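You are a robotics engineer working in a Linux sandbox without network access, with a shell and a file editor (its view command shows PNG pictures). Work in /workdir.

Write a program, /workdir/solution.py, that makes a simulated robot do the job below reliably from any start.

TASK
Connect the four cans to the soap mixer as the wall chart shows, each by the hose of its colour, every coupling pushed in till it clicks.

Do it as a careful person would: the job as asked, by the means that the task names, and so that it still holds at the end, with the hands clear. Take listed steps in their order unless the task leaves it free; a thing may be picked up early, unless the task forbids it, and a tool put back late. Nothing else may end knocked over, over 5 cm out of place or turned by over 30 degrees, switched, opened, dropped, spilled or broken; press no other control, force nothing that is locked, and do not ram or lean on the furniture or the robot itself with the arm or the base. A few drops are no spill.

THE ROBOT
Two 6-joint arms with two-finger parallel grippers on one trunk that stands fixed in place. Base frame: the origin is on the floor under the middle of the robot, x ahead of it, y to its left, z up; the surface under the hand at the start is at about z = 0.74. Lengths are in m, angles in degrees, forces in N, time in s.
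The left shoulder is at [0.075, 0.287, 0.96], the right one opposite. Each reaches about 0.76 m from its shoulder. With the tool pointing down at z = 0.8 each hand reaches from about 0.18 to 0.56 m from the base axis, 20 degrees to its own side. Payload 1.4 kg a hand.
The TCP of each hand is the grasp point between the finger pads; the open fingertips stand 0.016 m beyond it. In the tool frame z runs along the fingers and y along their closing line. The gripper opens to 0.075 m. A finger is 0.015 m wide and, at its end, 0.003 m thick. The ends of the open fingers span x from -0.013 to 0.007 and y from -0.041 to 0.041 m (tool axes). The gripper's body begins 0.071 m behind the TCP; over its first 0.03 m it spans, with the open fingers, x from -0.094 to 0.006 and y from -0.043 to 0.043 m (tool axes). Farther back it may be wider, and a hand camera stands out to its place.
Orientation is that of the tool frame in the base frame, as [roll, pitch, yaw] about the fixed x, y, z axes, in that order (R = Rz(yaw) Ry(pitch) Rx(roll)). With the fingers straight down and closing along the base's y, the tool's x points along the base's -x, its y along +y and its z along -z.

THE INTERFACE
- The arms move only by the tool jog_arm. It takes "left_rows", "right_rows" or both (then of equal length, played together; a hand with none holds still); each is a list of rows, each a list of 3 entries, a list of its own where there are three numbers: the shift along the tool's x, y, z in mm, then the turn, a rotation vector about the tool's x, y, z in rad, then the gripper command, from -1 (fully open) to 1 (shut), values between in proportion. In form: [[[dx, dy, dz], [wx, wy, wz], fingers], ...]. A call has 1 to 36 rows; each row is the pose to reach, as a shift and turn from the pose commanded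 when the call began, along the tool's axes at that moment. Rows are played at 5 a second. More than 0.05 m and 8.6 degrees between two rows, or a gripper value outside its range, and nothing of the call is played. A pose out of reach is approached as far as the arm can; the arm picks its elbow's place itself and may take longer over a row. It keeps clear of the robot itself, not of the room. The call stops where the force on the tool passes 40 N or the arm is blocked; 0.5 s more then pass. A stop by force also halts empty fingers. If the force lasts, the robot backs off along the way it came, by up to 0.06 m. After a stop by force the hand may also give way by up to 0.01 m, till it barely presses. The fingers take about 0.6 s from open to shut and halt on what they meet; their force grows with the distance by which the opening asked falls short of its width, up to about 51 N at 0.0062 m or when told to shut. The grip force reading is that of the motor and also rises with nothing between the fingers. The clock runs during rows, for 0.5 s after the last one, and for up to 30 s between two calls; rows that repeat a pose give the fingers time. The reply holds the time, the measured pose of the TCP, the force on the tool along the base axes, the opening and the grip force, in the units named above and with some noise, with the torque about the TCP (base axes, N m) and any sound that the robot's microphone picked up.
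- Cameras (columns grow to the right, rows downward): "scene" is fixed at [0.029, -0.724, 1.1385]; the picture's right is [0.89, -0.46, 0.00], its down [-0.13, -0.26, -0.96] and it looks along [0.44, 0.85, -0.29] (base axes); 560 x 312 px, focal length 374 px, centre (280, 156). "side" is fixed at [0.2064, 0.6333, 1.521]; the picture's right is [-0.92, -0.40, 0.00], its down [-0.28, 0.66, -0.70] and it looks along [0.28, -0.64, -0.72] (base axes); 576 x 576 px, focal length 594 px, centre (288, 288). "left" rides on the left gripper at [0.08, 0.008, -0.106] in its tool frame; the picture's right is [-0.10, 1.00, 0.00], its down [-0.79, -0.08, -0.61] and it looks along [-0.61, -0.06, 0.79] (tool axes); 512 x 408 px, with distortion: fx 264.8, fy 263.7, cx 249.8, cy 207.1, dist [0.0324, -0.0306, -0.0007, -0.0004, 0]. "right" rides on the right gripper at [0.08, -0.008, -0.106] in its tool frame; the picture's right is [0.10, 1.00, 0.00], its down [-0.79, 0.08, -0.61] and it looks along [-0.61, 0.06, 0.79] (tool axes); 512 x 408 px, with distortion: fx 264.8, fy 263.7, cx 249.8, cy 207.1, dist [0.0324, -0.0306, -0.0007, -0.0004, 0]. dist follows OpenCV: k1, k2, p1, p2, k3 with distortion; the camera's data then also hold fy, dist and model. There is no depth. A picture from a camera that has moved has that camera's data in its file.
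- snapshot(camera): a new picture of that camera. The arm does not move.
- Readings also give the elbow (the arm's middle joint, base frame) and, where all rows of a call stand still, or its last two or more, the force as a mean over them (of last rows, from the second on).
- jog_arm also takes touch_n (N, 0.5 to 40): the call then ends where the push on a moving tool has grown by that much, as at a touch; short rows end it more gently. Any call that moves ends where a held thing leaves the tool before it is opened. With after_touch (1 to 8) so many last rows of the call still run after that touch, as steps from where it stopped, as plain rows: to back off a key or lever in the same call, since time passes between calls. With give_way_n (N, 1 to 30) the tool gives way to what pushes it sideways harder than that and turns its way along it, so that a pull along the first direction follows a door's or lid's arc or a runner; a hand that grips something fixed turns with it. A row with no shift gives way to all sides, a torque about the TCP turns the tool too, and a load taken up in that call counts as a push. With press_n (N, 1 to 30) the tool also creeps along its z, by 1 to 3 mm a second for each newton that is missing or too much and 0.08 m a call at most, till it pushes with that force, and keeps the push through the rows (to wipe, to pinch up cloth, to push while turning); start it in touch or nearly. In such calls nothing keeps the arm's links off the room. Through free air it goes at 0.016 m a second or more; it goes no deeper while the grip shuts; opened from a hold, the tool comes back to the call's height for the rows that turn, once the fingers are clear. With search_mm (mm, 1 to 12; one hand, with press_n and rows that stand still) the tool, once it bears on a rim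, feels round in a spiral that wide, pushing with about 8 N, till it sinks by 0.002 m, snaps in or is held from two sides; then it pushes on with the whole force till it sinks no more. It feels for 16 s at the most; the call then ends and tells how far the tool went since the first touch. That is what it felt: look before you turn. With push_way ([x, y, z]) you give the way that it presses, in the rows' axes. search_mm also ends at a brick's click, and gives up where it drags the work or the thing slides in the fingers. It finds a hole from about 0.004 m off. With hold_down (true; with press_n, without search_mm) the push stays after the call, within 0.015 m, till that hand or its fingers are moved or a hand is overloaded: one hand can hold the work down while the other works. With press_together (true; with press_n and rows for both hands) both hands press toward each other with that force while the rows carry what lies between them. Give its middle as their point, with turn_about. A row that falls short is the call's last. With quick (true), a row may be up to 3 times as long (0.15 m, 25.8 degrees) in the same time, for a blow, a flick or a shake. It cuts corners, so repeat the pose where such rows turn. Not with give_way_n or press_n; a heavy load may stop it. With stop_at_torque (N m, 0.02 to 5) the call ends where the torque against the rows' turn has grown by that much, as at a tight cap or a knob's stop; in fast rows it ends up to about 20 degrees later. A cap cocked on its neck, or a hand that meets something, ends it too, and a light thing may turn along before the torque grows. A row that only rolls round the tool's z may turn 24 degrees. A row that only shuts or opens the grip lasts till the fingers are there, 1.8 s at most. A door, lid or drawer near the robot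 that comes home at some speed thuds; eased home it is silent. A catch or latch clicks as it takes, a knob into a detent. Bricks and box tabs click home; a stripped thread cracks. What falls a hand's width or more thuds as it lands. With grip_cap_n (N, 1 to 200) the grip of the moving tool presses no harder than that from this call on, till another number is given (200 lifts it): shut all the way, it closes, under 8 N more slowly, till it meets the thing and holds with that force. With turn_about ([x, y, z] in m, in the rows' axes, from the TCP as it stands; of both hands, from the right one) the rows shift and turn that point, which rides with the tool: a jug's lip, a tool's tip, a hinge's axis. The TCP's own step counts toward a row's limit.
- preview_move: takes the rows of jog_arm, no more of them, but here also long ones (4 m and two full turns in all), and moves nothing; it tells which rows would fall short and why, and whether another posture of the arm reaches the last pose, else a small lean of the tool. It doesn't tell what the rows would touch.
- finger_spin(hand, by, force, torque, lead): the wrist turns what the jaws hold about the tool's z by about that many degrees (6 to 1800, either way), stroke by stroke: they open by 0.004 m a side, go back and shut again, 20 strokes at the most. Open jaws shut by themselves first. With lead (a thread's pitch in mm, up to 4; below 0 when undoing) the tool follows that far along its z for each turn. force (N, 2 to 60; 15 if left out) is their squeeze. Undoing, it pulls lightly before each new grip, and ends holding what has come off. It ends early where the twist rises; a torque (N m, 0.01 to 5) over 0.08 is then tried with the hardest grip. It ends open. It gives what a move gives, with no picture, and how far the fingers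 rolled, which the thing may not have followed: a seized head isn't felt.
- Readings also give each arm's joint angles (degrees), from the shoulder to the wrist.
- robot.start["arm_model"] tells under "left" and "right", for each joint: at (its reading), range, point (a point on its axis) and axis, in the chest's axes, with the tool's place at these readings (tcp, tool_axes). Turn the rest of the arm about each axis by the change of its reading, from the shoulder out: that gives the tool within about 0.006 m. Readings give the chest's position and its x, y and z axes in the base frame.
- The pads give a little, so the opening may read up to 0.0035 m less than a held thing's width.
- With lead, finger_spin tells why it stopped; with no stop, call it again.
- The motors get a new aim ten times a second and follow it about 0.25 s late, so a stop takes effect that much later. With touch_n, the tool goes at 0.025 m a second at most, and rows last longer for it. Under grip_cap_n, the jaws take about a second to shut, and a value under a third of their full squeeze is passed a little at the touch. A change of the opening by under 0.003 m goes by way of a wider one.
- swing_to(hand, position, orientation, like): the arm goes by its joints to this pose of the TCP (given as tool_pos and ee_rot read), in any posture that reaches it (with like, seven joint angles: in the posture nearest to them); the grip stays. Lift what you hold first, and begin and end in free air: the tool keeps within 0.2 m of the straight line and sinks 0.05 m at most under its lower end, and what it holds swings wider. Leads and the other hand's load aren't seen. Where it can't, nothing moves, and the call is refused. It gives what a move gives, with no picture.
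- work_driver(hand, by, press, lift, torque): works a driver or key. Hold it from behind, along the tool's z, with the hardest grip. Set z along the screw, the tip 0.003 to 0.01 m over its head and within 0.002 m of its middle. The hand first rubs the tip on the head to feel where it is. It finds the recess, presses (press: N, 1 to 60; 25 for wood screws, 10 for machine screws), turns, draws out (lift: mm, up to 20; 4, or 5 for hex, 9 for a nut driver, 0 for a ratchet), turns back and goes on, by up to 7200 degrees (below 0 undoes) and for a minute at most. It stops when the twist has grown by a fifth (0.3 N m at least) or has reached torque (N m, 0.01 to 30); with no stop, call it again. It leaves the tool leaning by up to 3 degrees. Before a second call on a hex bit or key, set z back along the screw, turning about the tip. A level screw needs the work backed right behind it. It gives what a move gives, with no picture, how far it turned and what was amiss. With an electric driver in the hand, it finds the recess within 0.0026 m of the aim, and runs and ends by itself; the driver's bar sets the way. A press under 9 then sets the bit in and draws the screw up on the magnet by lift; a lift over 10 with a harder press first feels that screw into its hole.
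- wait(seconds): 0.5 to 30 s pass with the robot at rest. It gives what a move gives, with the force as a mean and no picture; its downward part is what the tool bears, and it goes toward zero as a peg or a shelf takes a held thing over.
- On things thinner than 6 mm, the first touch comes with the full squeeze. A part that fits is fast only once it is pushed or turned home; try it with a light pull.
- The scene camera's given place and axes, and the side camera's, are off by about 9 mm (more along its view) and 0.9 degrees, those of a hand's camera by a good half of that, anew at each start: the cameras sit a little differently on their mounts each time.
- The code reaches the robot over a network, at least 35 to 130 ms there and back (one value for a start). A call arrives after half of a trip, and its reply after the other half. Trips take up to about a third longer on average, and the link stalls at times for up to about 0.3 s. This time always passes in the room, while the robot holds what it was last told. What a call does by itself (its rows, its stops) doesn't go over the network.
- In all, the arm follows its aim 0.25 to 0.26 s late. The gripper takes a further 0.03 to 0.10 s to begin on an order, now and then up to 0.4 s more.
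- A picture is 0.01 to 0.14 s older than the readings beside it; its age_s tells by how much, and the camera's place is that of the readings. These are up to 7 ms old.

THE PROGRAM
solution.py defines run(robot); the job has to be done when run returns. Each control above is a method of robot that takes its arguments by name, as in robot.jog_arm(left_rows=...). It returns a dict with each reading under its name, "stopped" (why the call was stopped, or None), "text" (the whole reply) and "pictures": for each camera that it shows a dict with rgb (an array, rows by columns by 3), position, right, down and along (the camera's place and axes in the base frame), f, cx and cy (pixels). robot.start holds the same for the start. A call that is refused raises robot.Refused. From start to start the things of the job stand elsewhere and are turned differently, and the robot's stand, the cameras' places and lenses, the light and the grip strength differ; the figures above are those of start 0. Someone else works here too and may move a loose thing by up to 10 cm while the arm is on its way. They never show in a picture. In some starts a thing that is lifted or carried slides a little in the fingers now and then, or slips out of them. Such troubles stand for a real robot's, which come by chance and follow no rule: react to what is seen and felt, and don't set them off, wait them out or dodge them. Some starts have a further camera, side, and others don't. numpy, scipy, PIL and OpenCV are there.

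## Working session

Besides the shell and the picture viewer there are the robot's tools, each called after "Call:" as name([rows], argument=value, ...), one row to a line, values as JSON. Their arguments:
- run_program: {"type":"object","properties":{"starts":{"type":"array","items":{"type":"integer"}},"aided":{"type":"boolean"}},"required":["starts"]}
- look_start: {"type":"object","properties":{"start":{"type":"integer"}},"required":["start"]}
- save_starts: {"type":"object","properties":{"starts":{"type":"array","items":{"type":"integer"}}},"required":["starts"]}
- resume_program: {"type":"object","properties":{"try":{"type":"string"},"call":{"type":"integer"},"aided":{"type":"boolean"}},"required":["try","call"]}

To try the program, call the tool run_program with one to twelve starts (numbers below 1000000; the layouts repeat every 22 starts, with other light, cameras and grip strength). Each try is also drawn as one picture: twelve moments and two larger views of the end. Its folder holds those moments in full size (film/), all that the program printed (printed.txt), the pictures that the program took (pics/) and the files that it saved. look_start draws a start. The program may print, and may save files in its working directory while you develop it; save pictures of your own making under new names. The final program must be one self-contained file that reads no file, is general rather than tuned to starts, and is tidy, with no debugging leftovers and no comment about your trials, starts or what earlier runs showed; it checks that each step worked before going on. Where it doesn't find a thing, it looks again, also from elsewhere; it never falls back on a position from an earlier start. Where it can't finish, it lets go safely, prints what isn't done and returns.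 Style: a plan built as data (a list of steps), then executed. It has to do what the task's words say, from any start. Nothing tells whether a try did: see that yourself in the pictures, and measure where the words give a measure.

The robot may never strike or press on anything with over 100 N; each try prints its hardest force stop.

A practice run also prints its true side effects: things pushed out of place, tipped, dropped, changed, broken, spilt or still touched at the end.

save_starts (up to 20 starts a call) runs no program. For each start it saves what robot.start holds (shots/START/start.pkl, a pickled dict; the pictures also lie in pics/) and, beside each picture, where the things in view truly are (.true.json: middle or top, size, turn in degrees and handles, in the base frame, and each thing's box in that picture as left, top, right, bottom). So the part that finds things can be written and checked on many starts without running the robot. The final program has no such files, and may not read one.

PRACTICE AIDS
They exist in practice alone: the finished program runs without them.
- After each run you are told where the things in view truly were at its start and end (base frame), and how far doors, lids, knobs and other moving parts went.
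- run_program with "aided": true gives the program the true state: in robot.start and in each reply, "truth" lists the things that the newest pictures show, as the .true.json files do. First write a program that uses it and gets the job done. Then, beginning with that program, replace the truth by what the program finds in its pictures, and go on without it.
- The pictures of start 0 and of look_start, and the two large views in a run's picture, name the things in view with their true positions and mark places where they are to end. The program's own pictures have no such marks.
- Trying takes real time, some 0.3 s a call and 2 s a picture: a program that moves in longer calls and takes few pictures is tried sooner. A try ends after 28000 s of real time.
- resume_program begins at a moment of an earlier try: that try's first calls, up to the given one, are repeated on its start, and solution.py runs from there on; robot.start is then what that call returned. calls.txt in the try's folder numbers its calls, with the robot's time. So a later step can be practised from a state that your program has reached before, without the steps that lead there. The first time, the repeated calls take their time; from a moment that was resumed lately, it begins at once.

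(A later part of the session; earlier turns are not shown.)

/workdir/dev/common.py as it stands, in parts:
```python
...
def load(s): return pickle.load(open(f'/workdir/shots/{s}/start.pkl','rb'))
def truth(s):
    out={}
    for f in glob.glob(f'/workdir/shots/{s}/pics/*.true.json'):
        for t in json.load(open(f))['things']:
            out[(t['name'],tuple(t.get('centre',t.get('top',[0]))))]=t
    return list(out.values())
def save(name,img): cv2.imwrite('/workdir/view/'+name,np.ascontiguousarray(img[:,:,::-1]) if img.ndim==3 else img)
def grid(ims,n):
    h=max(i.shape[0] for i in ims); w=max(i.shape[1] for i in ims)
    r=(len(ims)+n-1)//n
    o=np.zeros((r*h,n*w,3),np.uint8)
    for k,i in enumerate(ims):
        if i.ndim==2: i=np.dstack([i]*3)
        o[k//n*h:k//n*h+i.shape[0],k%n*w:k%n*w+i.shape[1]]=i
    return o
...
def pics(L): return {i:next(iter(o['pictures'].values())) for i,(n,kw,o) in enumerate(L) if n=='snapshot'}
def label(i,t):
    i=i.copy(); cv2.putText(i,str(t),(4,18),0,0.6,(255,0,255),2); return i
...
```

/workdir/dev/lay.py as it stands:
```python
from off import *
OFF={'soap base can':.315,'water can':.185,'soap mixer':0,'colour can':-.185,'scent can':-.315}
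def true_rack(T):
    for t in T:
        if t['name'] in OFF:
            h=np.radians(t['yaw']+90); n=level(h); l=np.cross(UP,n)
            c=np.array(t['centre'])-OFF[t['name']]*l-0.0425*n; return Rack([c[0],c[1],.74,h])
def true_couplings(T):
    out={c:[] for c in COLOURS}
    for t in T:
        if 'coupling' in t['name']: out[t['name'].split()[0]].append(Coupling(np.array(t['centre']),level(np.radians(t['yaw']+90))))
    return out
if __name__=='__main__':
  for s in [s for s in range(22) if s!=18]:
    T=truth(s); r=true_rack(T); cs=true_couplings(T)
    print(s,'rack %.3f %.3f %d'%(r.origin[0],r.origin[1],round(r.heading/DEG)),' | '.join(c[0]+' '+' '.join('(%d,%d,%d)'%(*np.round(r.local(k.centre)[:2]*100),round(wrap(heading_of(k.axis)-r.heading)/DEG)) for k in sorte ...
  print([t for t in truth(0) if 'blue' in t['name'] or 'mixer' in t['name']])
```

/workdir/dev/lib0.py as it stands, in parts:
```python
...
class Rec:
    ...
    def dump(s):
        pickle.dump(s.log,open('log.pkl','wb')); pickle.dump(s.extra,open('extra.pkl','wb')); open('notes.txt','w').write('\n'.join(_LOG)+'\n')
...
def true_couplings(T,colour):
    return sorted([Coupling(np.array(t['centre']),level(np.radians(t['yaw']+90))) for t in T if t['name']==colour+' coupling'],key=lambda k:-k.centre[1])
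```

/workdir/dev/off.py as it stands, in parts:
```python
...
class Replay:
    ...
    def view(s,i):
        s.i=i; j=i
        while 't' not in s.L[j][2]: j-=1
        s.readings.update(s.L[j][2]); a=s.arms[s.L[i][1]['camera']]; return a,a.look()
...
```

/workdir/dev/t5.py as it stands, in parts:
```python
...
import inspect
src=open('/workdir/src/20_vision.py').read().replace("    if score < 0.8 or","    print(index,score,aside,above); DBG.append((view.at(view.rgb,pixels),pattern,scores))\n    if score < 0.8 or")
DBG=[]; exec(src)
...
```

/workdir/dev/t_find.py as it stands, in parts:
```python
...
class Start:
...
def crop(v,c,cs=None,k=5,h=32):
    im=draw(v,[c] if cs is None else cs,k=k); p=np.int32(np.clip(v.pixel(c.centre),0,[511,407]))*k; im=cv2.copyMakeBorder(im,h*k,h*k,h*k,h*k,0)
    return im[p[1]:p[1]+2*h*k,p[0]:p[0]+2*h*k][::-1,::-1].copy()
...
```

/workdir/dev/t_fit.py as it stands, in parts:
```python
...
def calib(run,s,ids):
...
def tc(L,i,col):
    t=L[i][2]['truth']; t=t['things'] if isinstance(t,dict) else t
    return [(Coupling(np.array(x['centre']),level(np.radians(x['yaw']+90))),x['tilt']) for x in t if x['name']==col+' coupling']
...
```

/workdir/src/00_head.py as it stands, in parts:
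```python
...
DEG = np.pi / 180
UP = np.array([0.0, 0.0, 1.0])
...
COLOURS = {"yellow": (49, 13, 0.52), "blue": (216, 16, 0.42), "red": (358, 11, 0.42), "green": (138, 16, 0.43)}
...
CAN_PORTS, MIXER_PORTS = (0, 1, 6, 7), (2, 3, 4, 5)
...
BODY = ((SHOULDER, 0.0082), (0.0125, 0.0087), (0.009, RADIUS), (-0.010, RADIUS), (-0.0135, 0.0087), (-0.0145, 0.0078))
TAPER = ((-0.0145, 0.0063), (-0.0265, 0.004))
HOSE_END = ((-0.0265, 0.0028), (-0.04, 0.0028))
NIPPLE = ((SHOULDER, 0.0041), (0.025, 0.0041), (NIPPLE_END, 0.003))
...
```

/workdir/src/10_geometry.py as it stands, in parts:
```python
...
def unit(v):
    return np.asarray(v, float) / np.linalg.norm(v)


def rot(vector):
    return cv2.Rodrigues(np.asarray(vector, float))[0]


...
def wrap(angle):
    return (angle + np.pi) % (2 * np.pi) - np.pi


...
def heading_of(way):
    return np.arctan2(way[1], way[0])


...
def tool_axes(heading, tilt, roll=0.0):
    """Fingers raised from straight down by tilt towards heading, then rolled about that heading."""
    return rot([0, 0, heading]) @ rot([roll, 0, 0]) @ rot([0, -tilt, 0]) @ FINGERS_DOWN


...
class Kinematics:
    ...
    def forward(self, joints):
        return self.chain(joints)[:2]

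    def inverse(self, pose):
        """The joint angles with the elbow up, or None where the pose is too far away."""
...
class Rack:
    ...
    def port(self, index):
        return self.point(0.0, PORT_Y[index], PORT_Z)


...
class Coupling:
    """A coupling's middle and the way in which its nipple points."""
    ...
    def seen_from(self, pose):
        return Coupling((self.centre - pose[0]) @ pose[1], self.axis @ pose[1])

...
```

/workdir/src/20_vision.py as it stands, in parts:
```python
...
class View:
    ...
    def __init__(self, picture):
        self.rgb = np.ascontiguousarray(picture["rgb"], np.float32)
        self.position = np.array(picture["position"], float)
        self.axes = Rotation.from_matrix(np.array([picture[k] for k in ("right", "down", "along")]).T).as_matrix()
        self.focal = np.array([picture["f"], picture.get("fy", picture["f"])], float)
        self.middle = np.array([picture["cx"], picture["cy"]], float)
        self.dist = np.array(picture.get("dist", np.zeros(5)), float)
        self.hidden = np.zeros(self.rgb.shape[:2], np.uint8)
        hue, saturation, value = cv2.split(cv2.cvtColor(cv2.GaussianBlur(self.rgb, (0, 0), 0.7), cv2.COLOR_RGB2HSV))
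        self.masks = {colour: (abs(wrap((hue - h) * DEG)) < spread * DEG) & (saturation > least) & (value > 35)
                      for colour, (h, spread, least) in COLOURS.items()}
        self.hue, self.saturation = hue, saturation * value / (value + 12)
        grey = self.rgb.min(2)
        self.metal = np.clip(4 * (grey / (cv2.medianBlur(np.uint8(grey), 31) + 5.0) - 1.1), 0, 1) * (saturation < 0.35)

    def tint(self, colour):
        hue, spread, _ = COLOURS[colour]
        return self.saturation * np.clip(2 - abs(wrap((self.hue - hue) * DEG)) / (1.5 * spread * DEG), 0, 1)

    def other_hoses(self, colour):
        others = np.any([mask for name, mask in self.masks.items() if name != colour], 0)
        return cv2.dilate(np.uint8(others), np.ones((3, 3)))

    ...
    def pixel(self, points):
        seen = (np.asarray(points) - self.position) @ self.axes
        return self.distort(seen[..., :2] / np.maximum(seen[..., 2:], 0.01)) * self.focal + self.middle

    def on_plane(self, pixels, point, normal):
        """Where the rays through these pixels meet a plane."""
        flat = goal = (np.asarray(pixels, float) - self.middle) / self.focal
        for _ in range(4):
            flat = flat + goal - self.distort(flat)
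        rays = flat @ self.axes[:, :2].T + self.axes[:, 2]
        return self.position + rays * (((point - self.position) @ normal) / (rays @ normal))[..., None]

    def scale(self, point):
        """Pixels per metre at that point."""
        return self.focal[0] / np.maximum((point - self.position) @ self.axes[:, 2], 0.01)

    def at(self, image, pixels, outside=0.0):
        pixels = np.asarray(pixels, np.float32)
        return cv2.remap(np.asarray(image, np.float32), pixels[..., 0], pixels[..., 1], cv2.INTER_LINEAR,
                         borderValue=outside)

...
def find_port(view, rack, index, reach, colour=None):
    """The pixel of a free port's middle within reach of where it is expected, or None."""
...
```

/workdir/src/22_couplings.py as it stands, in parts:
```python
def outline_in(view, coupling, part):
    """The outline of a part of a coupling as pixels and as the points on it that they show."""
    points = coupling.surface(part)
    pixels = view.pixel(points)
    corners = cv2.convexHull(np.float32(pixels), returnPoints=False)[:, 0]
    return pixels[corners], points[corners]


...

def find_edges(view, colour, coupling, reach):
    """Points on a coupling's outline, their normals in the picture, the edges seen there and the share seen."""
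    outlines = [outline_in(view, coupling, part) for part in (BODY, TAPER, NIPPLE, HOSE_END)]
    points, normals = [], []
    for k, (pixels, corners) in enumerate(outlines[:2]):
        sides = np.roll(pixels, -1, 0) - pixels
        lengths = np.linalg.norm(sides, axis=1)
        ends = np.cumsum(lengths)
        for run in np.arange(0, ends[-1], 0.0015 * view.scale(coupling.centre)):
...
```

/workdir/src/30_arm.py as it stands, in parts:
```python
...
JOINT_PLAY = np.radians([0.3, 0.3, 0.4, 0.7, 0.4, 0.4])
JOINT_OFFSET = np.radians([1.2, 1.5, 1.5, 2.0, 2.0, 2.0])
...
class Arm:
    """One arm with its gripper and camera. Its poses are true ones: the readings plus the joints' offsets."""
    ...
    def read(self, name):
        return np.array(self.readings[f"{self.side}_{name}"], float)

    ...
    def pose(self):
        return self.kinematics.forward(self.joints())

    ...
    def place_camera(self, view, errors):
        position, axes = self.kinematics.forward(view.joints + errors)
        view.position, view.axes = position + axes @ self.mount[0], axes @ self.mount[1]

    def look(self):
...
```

View /workdir/view/a.png

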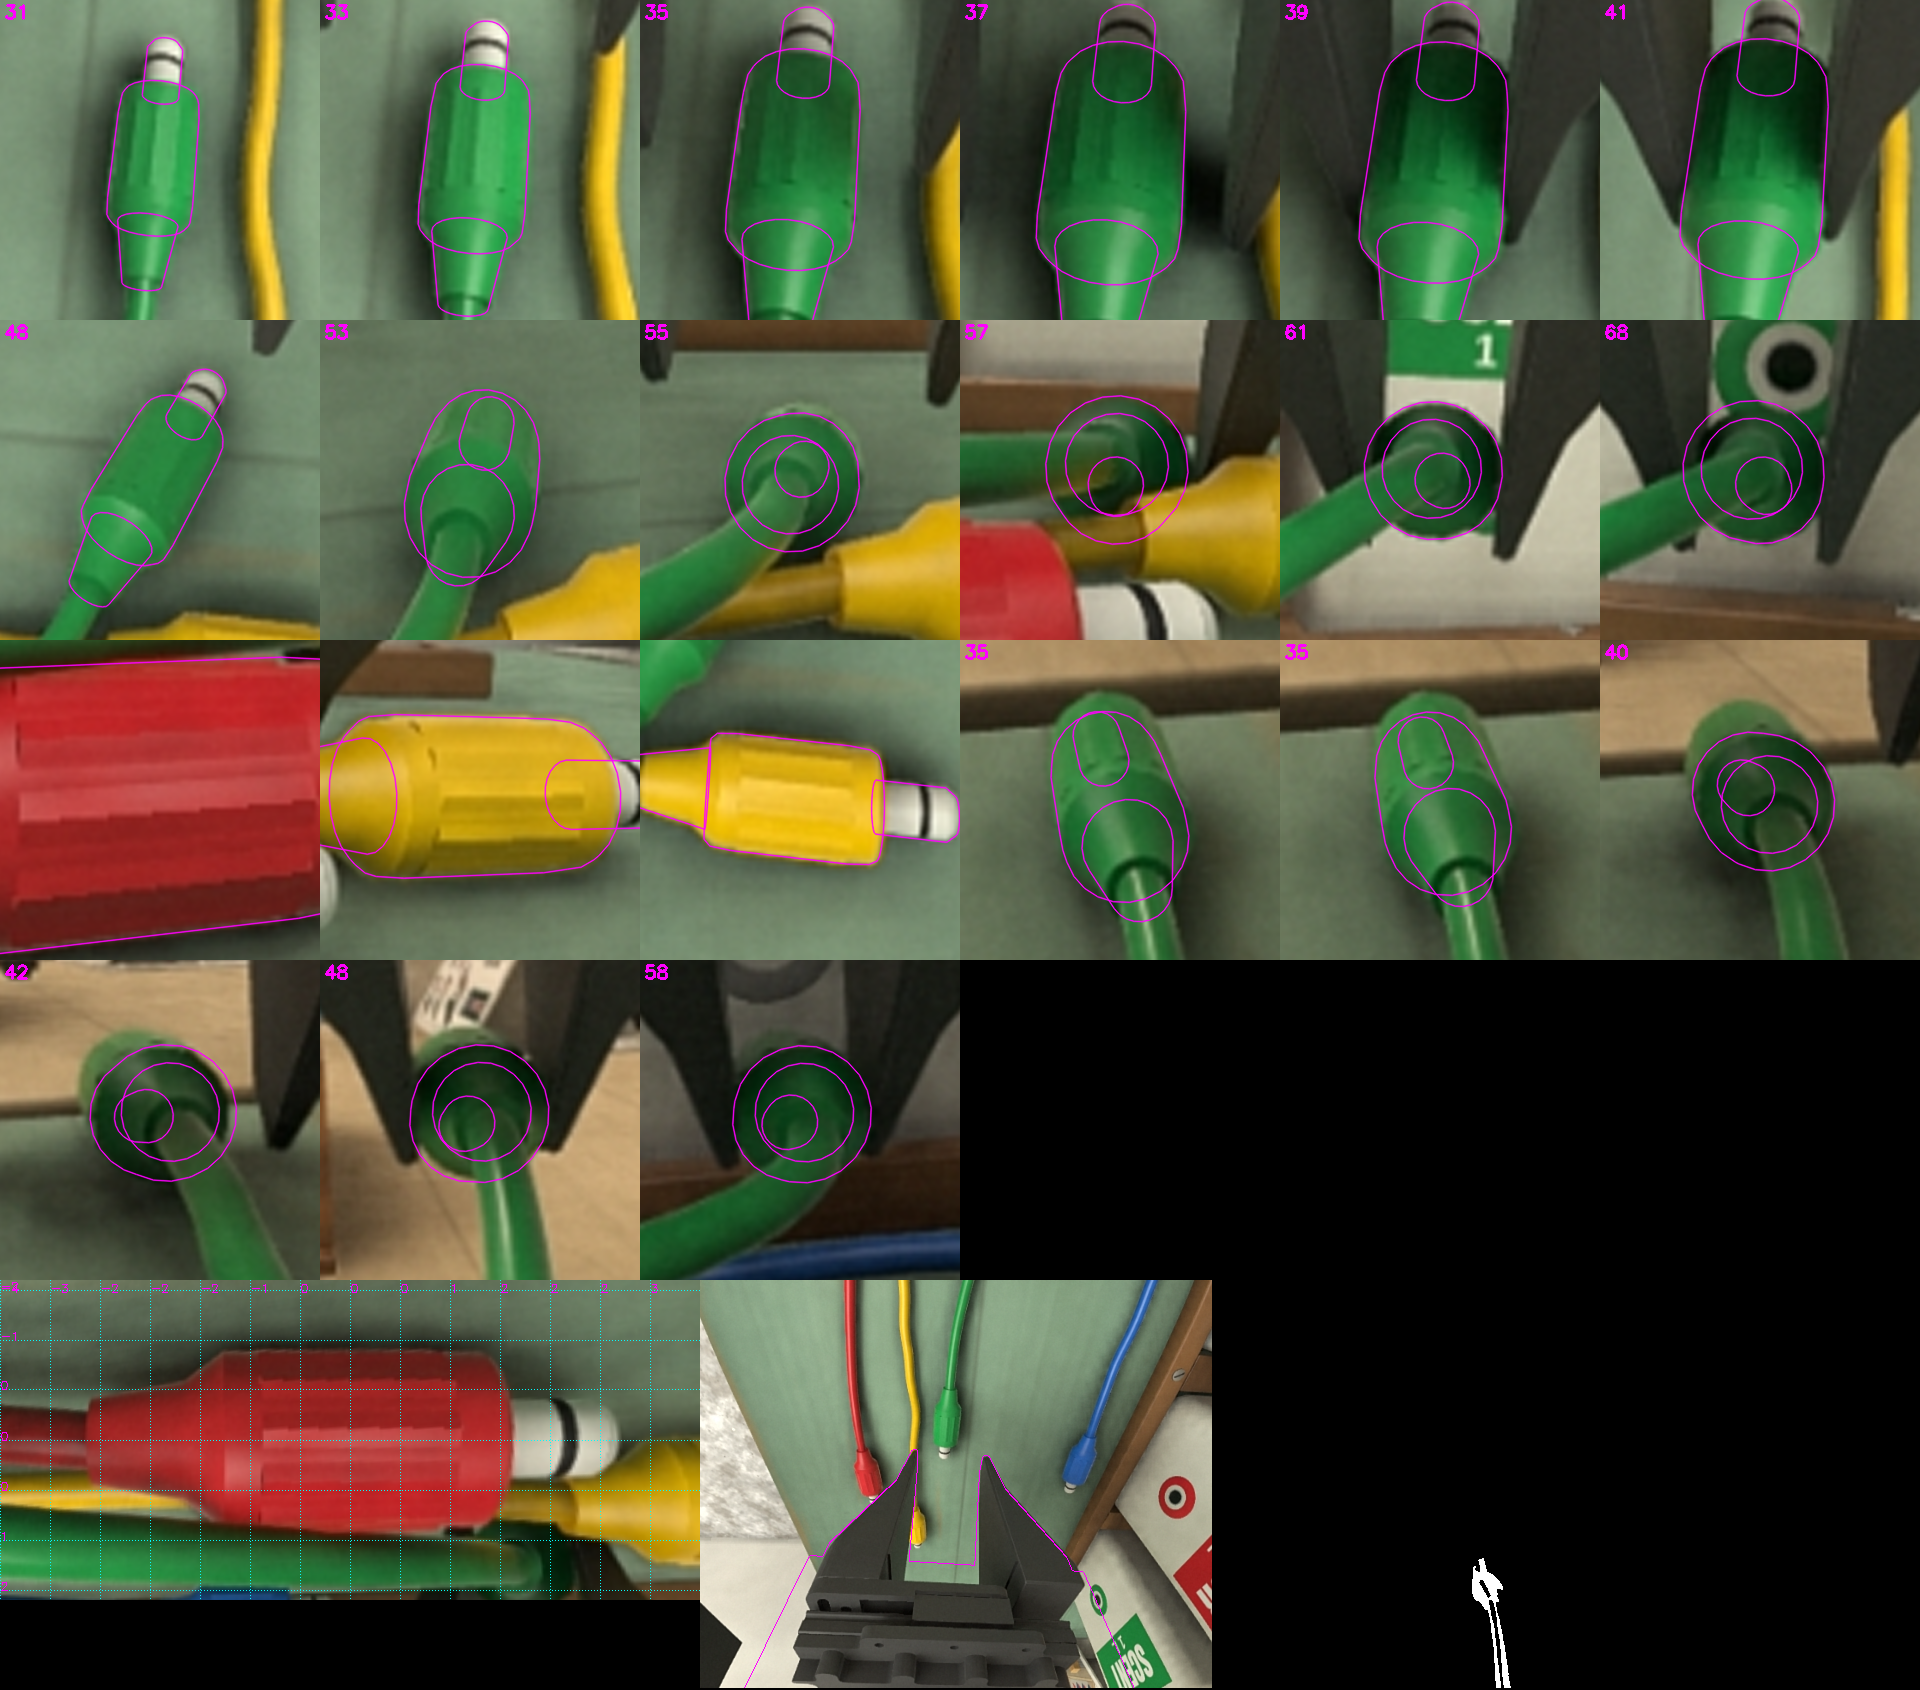

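```bash
cd /workdir; python3 - <<'E'
s=open('src/22_couplings.py').read()
a=s.index('def find_edges')
s=s[:a]+'''def visible_outline(view, coupling):
    """Points spread over the visible outline of a coupling's coloured part, and their normals in the picture."""
    outlines = [outline_in(view, coupling, part) for part in (BODY, TAPER, HOSE_END)]
    points, normals = [], []
    for k, (pixels, corners) in enumerate(outlines[:2]):
        others = [np.float32(other) for j, (other, _) in enumerate(outlines) if j != k]
        sides = np.roll(pixels, -1, 0) - pixels
        lengths = np.linalg.norm(sides, axis=1)
        ends = np.cumsum(lengths)
        for run in np.arange(0, ends[-1], 0.0015 * view.scale(coupling.centre)):
            n = np.searchsorted(ends, run)
            share = 1 - (ends[n] - run) / lengths[n]
            if all(cv2.pointPolygonTest(other, tuple(pixels[n] + share * sides[n]), True) < -1 for other in others):
                points.append(corners[n] + share * (corners[(n + 1) % len(corners)] - corners[n]))
                normals.append([sides[n, 1], -sides[n, 0]] / lengths[n])
    return np.array(points), np.array(normals)


def edge_strengths(view, colour, pixels, normals):
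    """From 0 to 1, how clearly a thing of that colour ends at these pixels, looking along the normals."""
    inside, outside = (np.log(view.at(view.smooth, pixels + side * normals) + 20) for side in (-1.0, 1.0))
    tint = cv2.cvtColor(np.float32([[[COLOURS[colour][0], 1, 1]]]), cv2.COLOR_HSV2RGB)[0, 0]
    tint = unit(tint - tint.mean())
    strength = np.maximum((inside - outside) @ tint + 0.2 * np.linalg.norm(inside - outside, axis=-1), 0)
    within = np.log(view.at(view.smooth, pixels - 2.5 * normals) + 20)
    strength *= np.clip(within @ tint / 0.2, 0, 1) * (1 - view.at(view.hidden, pixels, 1.0))
    return strength / (strength + 0.15)


def align_coupling(view, colour, coupling, reach):
    """The shift across the view, within reach, that lays a coupling's outline best on the picture's edges."""
    points, normals = visible_outline(view, coupling)
    span = np.arange(-12, 13) / 12 * reach * view.scale(coupling.centre)
    shifts = np.dstack(np.meshgrid(span, span)).reshape(-1, 1, 2)
    best = shifts[edge_strengths(view, colour, view.pixel(points) + shifts, normals).mean(1).argmax(), 0]
    return view.on_plane(view.pixel(coupling.centre) + best, coupling.centre,
                         coupling.centre - view.position) - coupling.centre


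def fit_coupling(view, colour, guess, spread, reach):
    """Fits a coupling's outline to a view. Returns the coupling and the share of its outline that is borne out.

    spread tells how far it may differ from the guess: along, across, up, in heading and in pitch.
    """
    frame = guess.frame()

    def unpack(scaled):
        values = scaled * spread
        return Coupling(guess.centre + frame @ values[:3], frame @ rot([0, -values[4], values[3]])[:, 0])

    def misses(scaled):
        moved = unpack(scaled)
        return ((view.pixel(moved.centre + local @ moved.frame().T) - edges) * normals).sum(1)

    scaled = np.r_[align_coupling(view, colour, guess, reach) @ frame, 0, 0] / spread
    for width in (4, 3, 3, 2, 2, 2):
        coupling = unpack(scaled)
        points, normals = visible_outline(view, coupling)
        local, offsets = (points - coupling.centre) @ coupling.frame(), np.linspace(-width, width, 33)
        lines = view.pixel(points)[:, None] + offsets[:, None] * normals[:, None]
        strengths = edge_strengths(view, colour, lines, normals[:, None])
        best, strength = strengths.argmax(1), strengths.max(1)
        edges, clear = lines[np.arange(len(lines)), best], (abs(offsets[best]) < width) & (strength > 0.2)
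        for _ in range(2):
            weights = 2 * strength * clear / np.sqrt(1 + (misses(scaled) / (0.3 * width)) ** 2)
            scaled = least_squares(lambda s: np.r_[s, weights * misses(s)], scaled, method="lm", max_nfev=20).x
    return unpack(scaled), np.mean(clear & (abs(misses(scaled)) < 1))


'''
open('src/22_couplings.py','w').write(s)
s=open('src/20_vision.py').read()
s=s.replace('''        hue, saturation, value = cv2.split(cv2.cvtColor(cv2.GaussianBlur(self.rgb, (0, 0), 0.7), cv2.COLOR_RGB2HSV))
''','''        self.smooth = cv2.GaussianBlur(self.rgb, (0, 0), 0.7)
        hue, saturation, value = cv2.split(cv2.cvtColor(self.smooth, cv2.COLOR_RGB2HSV))
''').replace('''        self.hue, self.saturation = hue, saturation * value / (value + 12)
''','')
a=s.index('    def tint'); b=s.index('    def other_hoses'); s=s[:a]+s[b:]
open('src/20_vision.py','w').write(s)
s=open('src/00_head.py').read()
a=s.index('BODY ='); b=s.index('HOSE_END')
s=s[:a]+'''BODY = ((0.0145, 0.007), (0.013, 0.0086), (0.0105, 0.0091), (-0.009, 0.0091), (-0.0125, 0.0087), (-0.0165, 0.0062))
TAPER = ((-0.0165, 0.0062), (-0.0265, 0.004))
'''+s[b:]
open('src/00_head.py','w').write(s)
E
cd dev; cat > t_fit2.py <<'E'
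from t_fit import *
ims=[]
for run,seqs in ((6,[(31,33,35,37,39,41),(48,53,55,57,61,68)]),(5,[(30,35,40,42,48,58)])):
    L,r,rack=calib(run,0,[(4,6,8,10,12,14),(17,19,21,23,25,27)])
    for seq in seqs:
        for n,i in enumerate(seq):
            a,v=r.view(i); c,tilt=min(tc(L,i,'green'),key=lambda c:np.linalg.norm(c[0].centre-a.pose()[0])); t=time.time()
            c.axis=unit(c.axis-UP*np.tan((90-tilt)*DEG))
            g,q=fit_coupling(v,'green',c,np.array([.005,.005,.004,.1,.1]),.008)
            h=g.seen_from(a.pose()); ht=c.seen_from(a.pose())
            print(run,i,'err',np.round((g.centre-c.centre)@c.frame()*1000,1),'dh %.1f pitch %.1f/%d q %.2f t %.1f'%(wrap(heading_of(g.axis)-heading_of(c.axis))/DEG,np.arcsin(g.axis[2])/DEG,90-tilt,q,time.time()-t),np.round(h.centre*1000,1))
            ims.append(label(crop(v,g,k=4,h=40),i))
    if run==6:
        for i,col in ((59,'red'),(59,'yellow'),(48,'yellow'),(33,'blue'),(39,'blue'),(39,'red')):
            a,v=r.view(i); c=min(tc(L,i,col),key=lambda c:c[0].centre[1])[0]; g,q=fit_coupling(v,col,c,np.array([.005,.005,.004,.2,.15]),.006); print(col,np.round((g.centre-c.centre)*1000,1),np.arcsin(g.axis[2])/DEG,q); ims.append(crop(v,g,k=2,h=80) if i==59 else crop(v,g,k=4,h=40))
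save('a.png',grid(ims,6))
E
python3 t_fit2.py
```

```text
6 31 err [-0.7 -2.5 -6.6] dh 0.1 pitch 1.2/0 q 0.93 t 0.1 [ -4.7  -0.4 128. ]
6 33 err [ 0.7 -1.4 -4.1] dh 0.6 pitch 1.9/0 q 0.86 t 0.1 [-3.4 -2.  73.7]
6 35 err [ 1.9 -1.3 -5.1] dh -0.1 pitch 2.8/0 q 0.81 t 0.1 [-4.5 -1.5 33.1]
6 37 err [-2.9 -1.2  2. ] dh -0.1 pitch -4.0/0 q 0.74 t 0.0 [ 0.4 -2.5  6.6]
6 39 err [-0.8 -0.3 -1.6] dh 2.0 pitch 5.3/0 q 0.65 t 0.1 [-1.7  1.2 10. ]
6 41 err [ 0.7  0.2 -2.7] dh 1.9 pitch 6.0/0 q 0.68 t 0.1 [-3.6  1.1 12.3]
6 48 err [-0.9 -1.3 -1.2] dh 0.1 pitch -16.5/12 q 1.00 t 0.0 [-3.8 -7.7 83.4]
6 53 err [ 1.4 -0.3 -1.3] dh -1.6 pitch -9.4/12 q 0.78 t 0.0 [38.4  1.1 61.5]
6 55 err [-0.8  1.3 -2.4] dh -0.6 pitch -16.4/12 q 0.78 t 0.0 [11.4 -0.2 32.5]
6 57 err [ 0.5  1.2 -0.1] dh -0.4 pitch -8.8/11 q 0.59 t 0.0 [-4.8 -7.3 14.6]
6 61 err [4.  1.7 0.6] dh 0.2 pitch -12.9/11 q 0.71 t 0.0 [-8.3  1.1 18.9]
6 68 err [ 2.8 -0.4  0.9] dh 1.0 pitch -13.6/12 q 0.63 t 0.0 [-7.1  1.  17.2]
red [-1.   1.1  0.2] 3.9545973481728334 0.6111111111111112
yellow [ 8.4 -4.6 -2.9] 2.3385311426138755 0.8208955223880597
yellow [-0.1 -0.4 -2.1] 4.849822787192608 0.75
blue [-1.2  2.8  0.3] -0.2873965353451186 0.96875
blue [-3.4  5.6  1.8] -2.9181680713796423 1.0
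red [0.4 4.5 1.8] -0.5428987200424917 0.7586206896551724
5 30 err [ 2.8 -1.9  3.1] dh -0.6 pitch 0.3/0 q 0.64 t 0.1 [ 72.1  -0.9 100. ]
5 35 err [-1.6 -3.9  7.6] dh 0.7 pitch 3.1/0 q 0.86 t 0.0 [30.6 -0.5 50.7]
5 40 err [-0.2 -6.2  7. ] dh 2.0 pitch 3.1/0 q 0.93 t 0.0 [ 2.5 -2.9 24.5]
5 42 err [ 2.9 -6.3  5.8] dh 1.3 pitch 1.9/0 q 0.85 t 0.0 [-5.  -5.1 19.4]
5 48 err [ 4.  -5.   5.4] dh -1.7 pitch -5.9/0 q 0.59 t 0.0 [-4.3 -1.3 20.7]
5 58 err [1.9 2.8 7.4] dh 1.9 pitch 0.3/0 q 0.33 t 0.0 [ 2.5  5.6 18.1]
```

View /workdir/view/a.png

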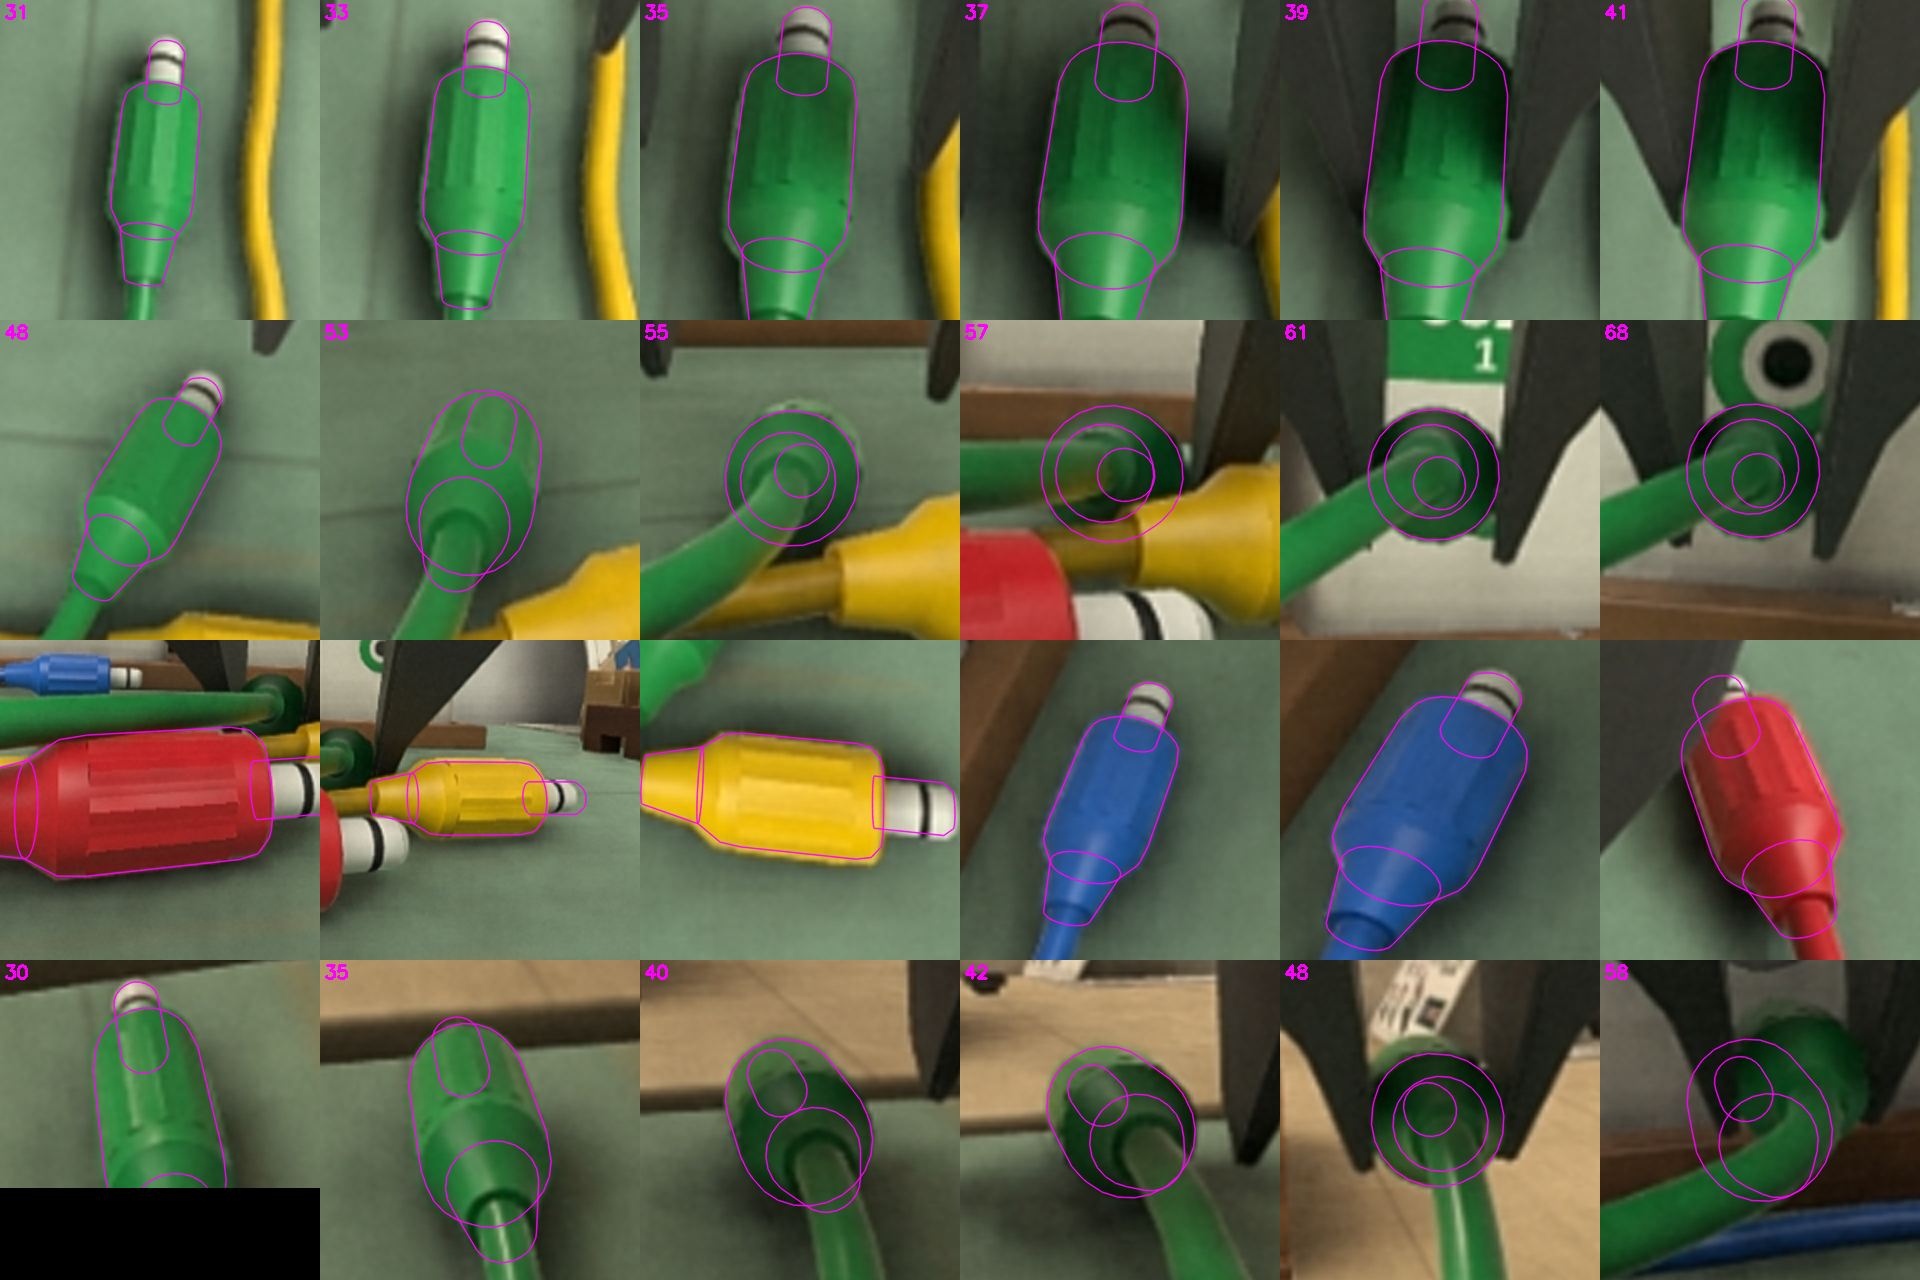

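```bash
cd /workdir; python3 - <<'E'
s=open('src/22_couplings.py').read()
s=s.replace('''        edges, clear = lines[np.arange(len(lines)), best], (abs(offsets[best]) < width) & (strength > 0.2)
''','''        edges = sharpen_edges(view, lines[np.arange(len(lines)), best], normals)
        clear = (abs(offsets[best]) < width) & (strength > 0.2)
''').replace('''def align_coupling''','''def sharpen_edges(view, pixels, normals):
    """Moves edge pixels along their normals to where the colour changes fastest."""
    offsets = np.arange(-1.5, 2.1, 0.25)
    colours = view.at(view.smooth, pixels[:, None] + offsets[:, None] * normals[:, None])
    change = np.linalg.norm(colours[:, 4:] - colours[:, :-4], axis=2) ** 8.0 + 1e-9
    return pixels + (change @ offsets[2:-2] / change.sum(1))[:, None] * normals


def align_coupling''')
open('src/22_couplings.py','w').write(s)
E
cd dev; cat > t_ba.py <<'E'
from t_fit import *
D={}
for s in (0,1,3,4,5,11):
    L=log(4,s); P=pics(L); ids=[[i for i in P if L[i][1]['camera']==h] for h in('left','right')]
    L,r,rack=calib(4,s,[I[:5]+I[9:10] for I in ids]); cols=dict(zip(CAN_PORTS,COLOURS)); T=true_couplings(truth(s))
    for h,I in zip(('left','right'),ids):
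        obs=[]
        for i in I[1:]:
            a,v=r.view(i); ports={k:find_port(v,rack,k,.02,cols.get(k)) for k in range(8)}; ports={k:p for k,p in ports.items() if p is not None}; C=[]
            for col in COLOURS:
                for c,tilt in tc(L,i,col):
                    px=v.pixel(c.centre)
                    if 50<px[0]<460 and 35<px[1]<150 and unit(v.position-c.centre)[2]>.45 and tilt>87 and v.scale(c.centre)>.6:
                        g,q=fit_coupling(v,col,c,np.array([.01,.01,.01,.1,.02]),.012)
                        if q>.8: C.append((c.centre,v.pixel(g.centre),np.linalg.norm(g.centre-v.position),col,c.axis))
            if ports or C: obs.append((i,v.joints,[(rack.port(k),p) for k,p in ports.items()],C))
        D[s,h]=(a.offsets.copy(),a.mount,obs)
pickle.dump(D,open('obs4.pkl','wb'))
E
python3 t_ba.py; cat > t_ba2.py <<'E'
from t_find import *
D=pickle.load(open('obs4.pkl','rb')); PL=[]; OUT={}
for (s,h),(off0,mount,obs) in D.items():
    st=load(s); a=Arm(Start(st),dict(st),h); v=a.look()
    def fit(obs,useC,play=JOINT_PLAY):
        sp=np.r_[JOINT_OFFSET*1.5,np.tile(play,len(obs))]
        def f(x):
            e=(x*sp).reshape(-1,6); R=[x]; a.mount=mount
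            for (i,q,P,C),p in zip(obs,e[1:]):
                v.joints=q; a.place_camera(v,e[0]+p)
                for X,px in P: R.append((v.pixel(X)-px)/(.3+.0003*v.scale(X)))
                if useC:
                    for X,px,*_ in C: R.append((v.pixel(X)-px)/(.3+.0007*v.scale(X)))
            return np.concatenate(R)
        o=least_squares(f,np.zeros(len(sp)),loss='soft_l1',f_scale=2.5,max_nfev=10); return (o.x*sp).reshape(-1,6),np.sqrt(np.mean(o.fun[len(sp):]**2))
    e,rms=fit(obs,True); OUT[s,h]=e
    low=[(q,p) for (i,q,P,C),p in zip(obs,e[1:]) if a.kinematics.forward(q)[0][2]<.9]
    err=np.array([a.kinematics.forward(q+off0)[0]-a.kinematics.forward(q+e[0]+p)[0] for q,p in low])*1000
    rat=[]
    for (i,q,P,C),p in zip(obs,e[1:]):
        v.joints=q; a.place_camera(v,e[0]+p); rat+=[d/np.linalg.norm(X-v.position) for X,px,d,*_ in C if d<.3]
    print(s,h[0],'off',np.round(e[0]/DEG,1),'was',np.round(off0/DEG,1),'rms %.2f'%rms,'play',np.round(e[1:].std(0)/DEG,2),'err',np.round(err.mean(0),1),np.round(err.std(0),1),'size %.3f %.3f'%(np.mean(rat),np.std(rat)))
pickle.dump(OUT,open('ba4.pkl','wb'))
E
python3 t_ba2.py
```

```text
0 l off [ 0.9 -2.1  1.  -1.7  1.6 -0.1] was [ 1.3 -2.8  1.2 -1.1  1.8  0.2] rms 3.05 play [0.06 0.04 0.09 0.17 0.08 0.01] err [-1.6 -2.   3.7] [0.9 0.8 1.2] size 1.003 0.023
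0 r off [ 0.5 -0.3 -0.   0.4  1.4  0.1] was [ 0.4 -0.2 -0.3  0.6  1.3  0.1] rms 0.26 play [0.11 0.09 0.09 0.15 0.19 0.14] err [ 0.7 -0.6 -0. ] [1.3 0.7 0.8] size 0.989 0.008
1 l off [-0.6 -2.3  1.6 -1.3 -0.8  2. ] was [-0.6 -1.9  0.4  0.2 -1.   1.9] rms 1.04 play [0.13 0.05 0.08 0.2  0.18 0.04] err [ 1.6 -0.8  1.8] [1.3 1.  0.7] size 1.014 0.023
1 r off [ 1.3 -0.4  0.6 -0.5  3.1  0.3] was [ 1.1 -0.1 -0.1  0.2  2.9  0.3] rms 0.49 play [0.06 0.15 0.07 0.09 0.18 0.14] err [0.6 0.4 0.4] [0.3 0.7 0.8] size 1.014 0.021
3 l off [-2.1  1.4 -1.2  1.9 -3.   2. ] was [-2.2  1.1 -0.5  1.6 -3.   2. ] rms 1.20 play [0.16 0.1  0.18 0.33 0.22 0.08] err [-3.4  0.9 -0.9] [2.8 0.6 0.9] size 1.000 0.019
3 r off [-0.2  1.7 -1.7  2.4  0.7 -0.9] was [-0.1  1.4 -0.9  1.6  0.9 -0.9] rms 0.43 play [0.25 0.14 0.09 0.12 0.26 0.22] err [-2.  -0.8 -1.2] [0.9 1.7 0.7] size 1.002 0.012
4 l off [-0.8 -2.4  1.6 -1.4 -1.8  0.7] was [-0.8 -2.3  0.5  0.1 -2.   0.6] rms 1.42 play [0.14 0.06 0.1  0.17 0.15 0.02] err [ 1.9 -0.7  3.5] [1.6 1.  0.8] size 1.001 0.016
4 r off [ 0.1 -1.7  1.8 -1.3 -0.3  2.2] was [ 0.1 -1.3  0.8 -0.5 -0.6  2.2] rms 0.66 play [0.19 0.22 0.15 0.07 0.24 0.14] err [1.6 1.5 0.8] [1.4 1.6 1.8] size 1.005 0.014
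5 l off [ 0.7 -3.1  2.3 -2.   0.6 -1.6] was [ 1.  -2.4  0.8 -0.5  0.7 -1.2] rms 0.59 play [0.35 0.22 0.13 0.3  0.26 0.18] err [ 3.1 -2.3  2.1] [1.3 2.2 1.6] size 0.994 0.011
5 r off [ 0.9  0.7 -0.7  1.1  3.   1.1] was [ 0.9  0.7 -0.6  1.   3.   1.1] rms 0.22 play [0.15 0.12 0.06 0.06 0.17 0.15] err [-0.6 -0.3 -0.8] [0.4 1.  0.5] size 1.007 0.012
11 l off [ 0.6  0.4 -0.7  1.3  2.4  2.5] was [ 0.6  0.4 -0.5  1.1  2.6  2.6] rms 0.49 play [0.09 0.02 0.04 0.13 0.11 0.05] err [-0.8  0.7 -0.7] [0.6 0.8 0.2] size 1.002 0.012
11 r off [ 0.3  0.4 -0.6  1.1  0.2 -4.1] was [ 0.5  0.4 -0.5  0.9  0.5 -4. ] rms 0.25 play [0.11 0.15 0.05 0.1  0.26 0.17] err [-0.3  0.3 -1.1] [0.6 1.2 0.6] size 0.992 0.007
```

```bash
cd /workdir/dev; cat > t_ba3.py <<'E'
from t_find import *
D=pickle.load(open('obs4.pkl','rb')); O=pickle.load(open('ba4.pkl','rb')); ims=[]
for (s,h),(off0,mount,obs) in D.items():
    st=load(s); a=Arm(Start(st),dict(st),h); v=a.look(); e=O[s,h]; K=a.kinematics; a.mount=mount; out=[]
    for p,hd,tl in (([.25,.1,1.03],0,0),([.35,.13,.8],0,0),([.45,.2,.8],0,45),([.35,.3,.76],70,45),([.35,-.1,.76],-80,45)):
        q=K.inverse((np.array(p)*[1,a.sign,1],tool_axes(hd*a.sign*DEG,tl*DEG))); out.append(np.round((K.forward(q+e[0])[0]-K.forward(q)[0])*1000).astype(int))
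    print(s,h,*out)
    L=log(4,s); P=pics(L)
    for (i,q,Pp,C),p in zip(obs,e[1:]):
        v.joints=q; a.place_camera(v,e[0]+p)
        for X,px,*_ in Pp+C:
            d=np.linalg.norm(v.pixel(X)-px)
            if d>1.5:
                im=up(cv2.getRectSubPix(P[i]['rgb'],(61,61),tuple(px)),4); cv2.circle(im,(122,122),3,(255,0,255),-1); ims.append(label(im[::-1,::-1].copy(),'%d %d %.1f'%(s,i,d)))
save('a.png',grid(ims[:32],8))
E
python3 t_ba3.py
```

```text
0 left [1 0 4] [ 5 -3  7] [ 3 -3 13] [ 6 -2  9] [ 2 -7 15]
0 right [ 0 -3  1] [ 0 -1  2] [ 0 -1  2] [ 1 -1  4] [0 0 1]
1 left [-1  1  4] [ 2 -1  8] [ 0  1 10] [2 0 6] [ 2  0 14]
1 right [ 1 -3 -2] [ 0 -2 -1] [-2 -1  2] [ 1 -2  5] [-2  1  0]
3 left [0 0 1] [-1  3 -2] [-1  5 -9] [-4  3 -8] [ 3  9 -8]
3 right [ 0 -4  0] [-2 -5 -3] [-1 -5 -8] [-3 -4 -3] [  2  -5 -11]
4 left [-2  0  5] [ 2 -2  8] [ 0  0 11] [ 1 -1  4] [ 2  0 16]
4 right [-3  1  0] [-2  3  4] [-3  3  6] [-1  1  3] [-4  0  8]
5 left [-3  2  4] [ 1 -1  9] [-1 -1 14] [ 0 -2 10] [ 0 -4 18]
5 right [ 2 -4 -1] [ 0 -3 -2] [-1 -2 -2] [ 2 -3  3] [-1 -1 -6]
11 left [1 3 0] [0 2 0] [ 0  1 -1] [2 3 3] [-1  1 -4]
11 right [-2 -4  1] [-2 -3  1] [-1 -2 -2] [-4 -1  0] [ 1  0 -2]
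```

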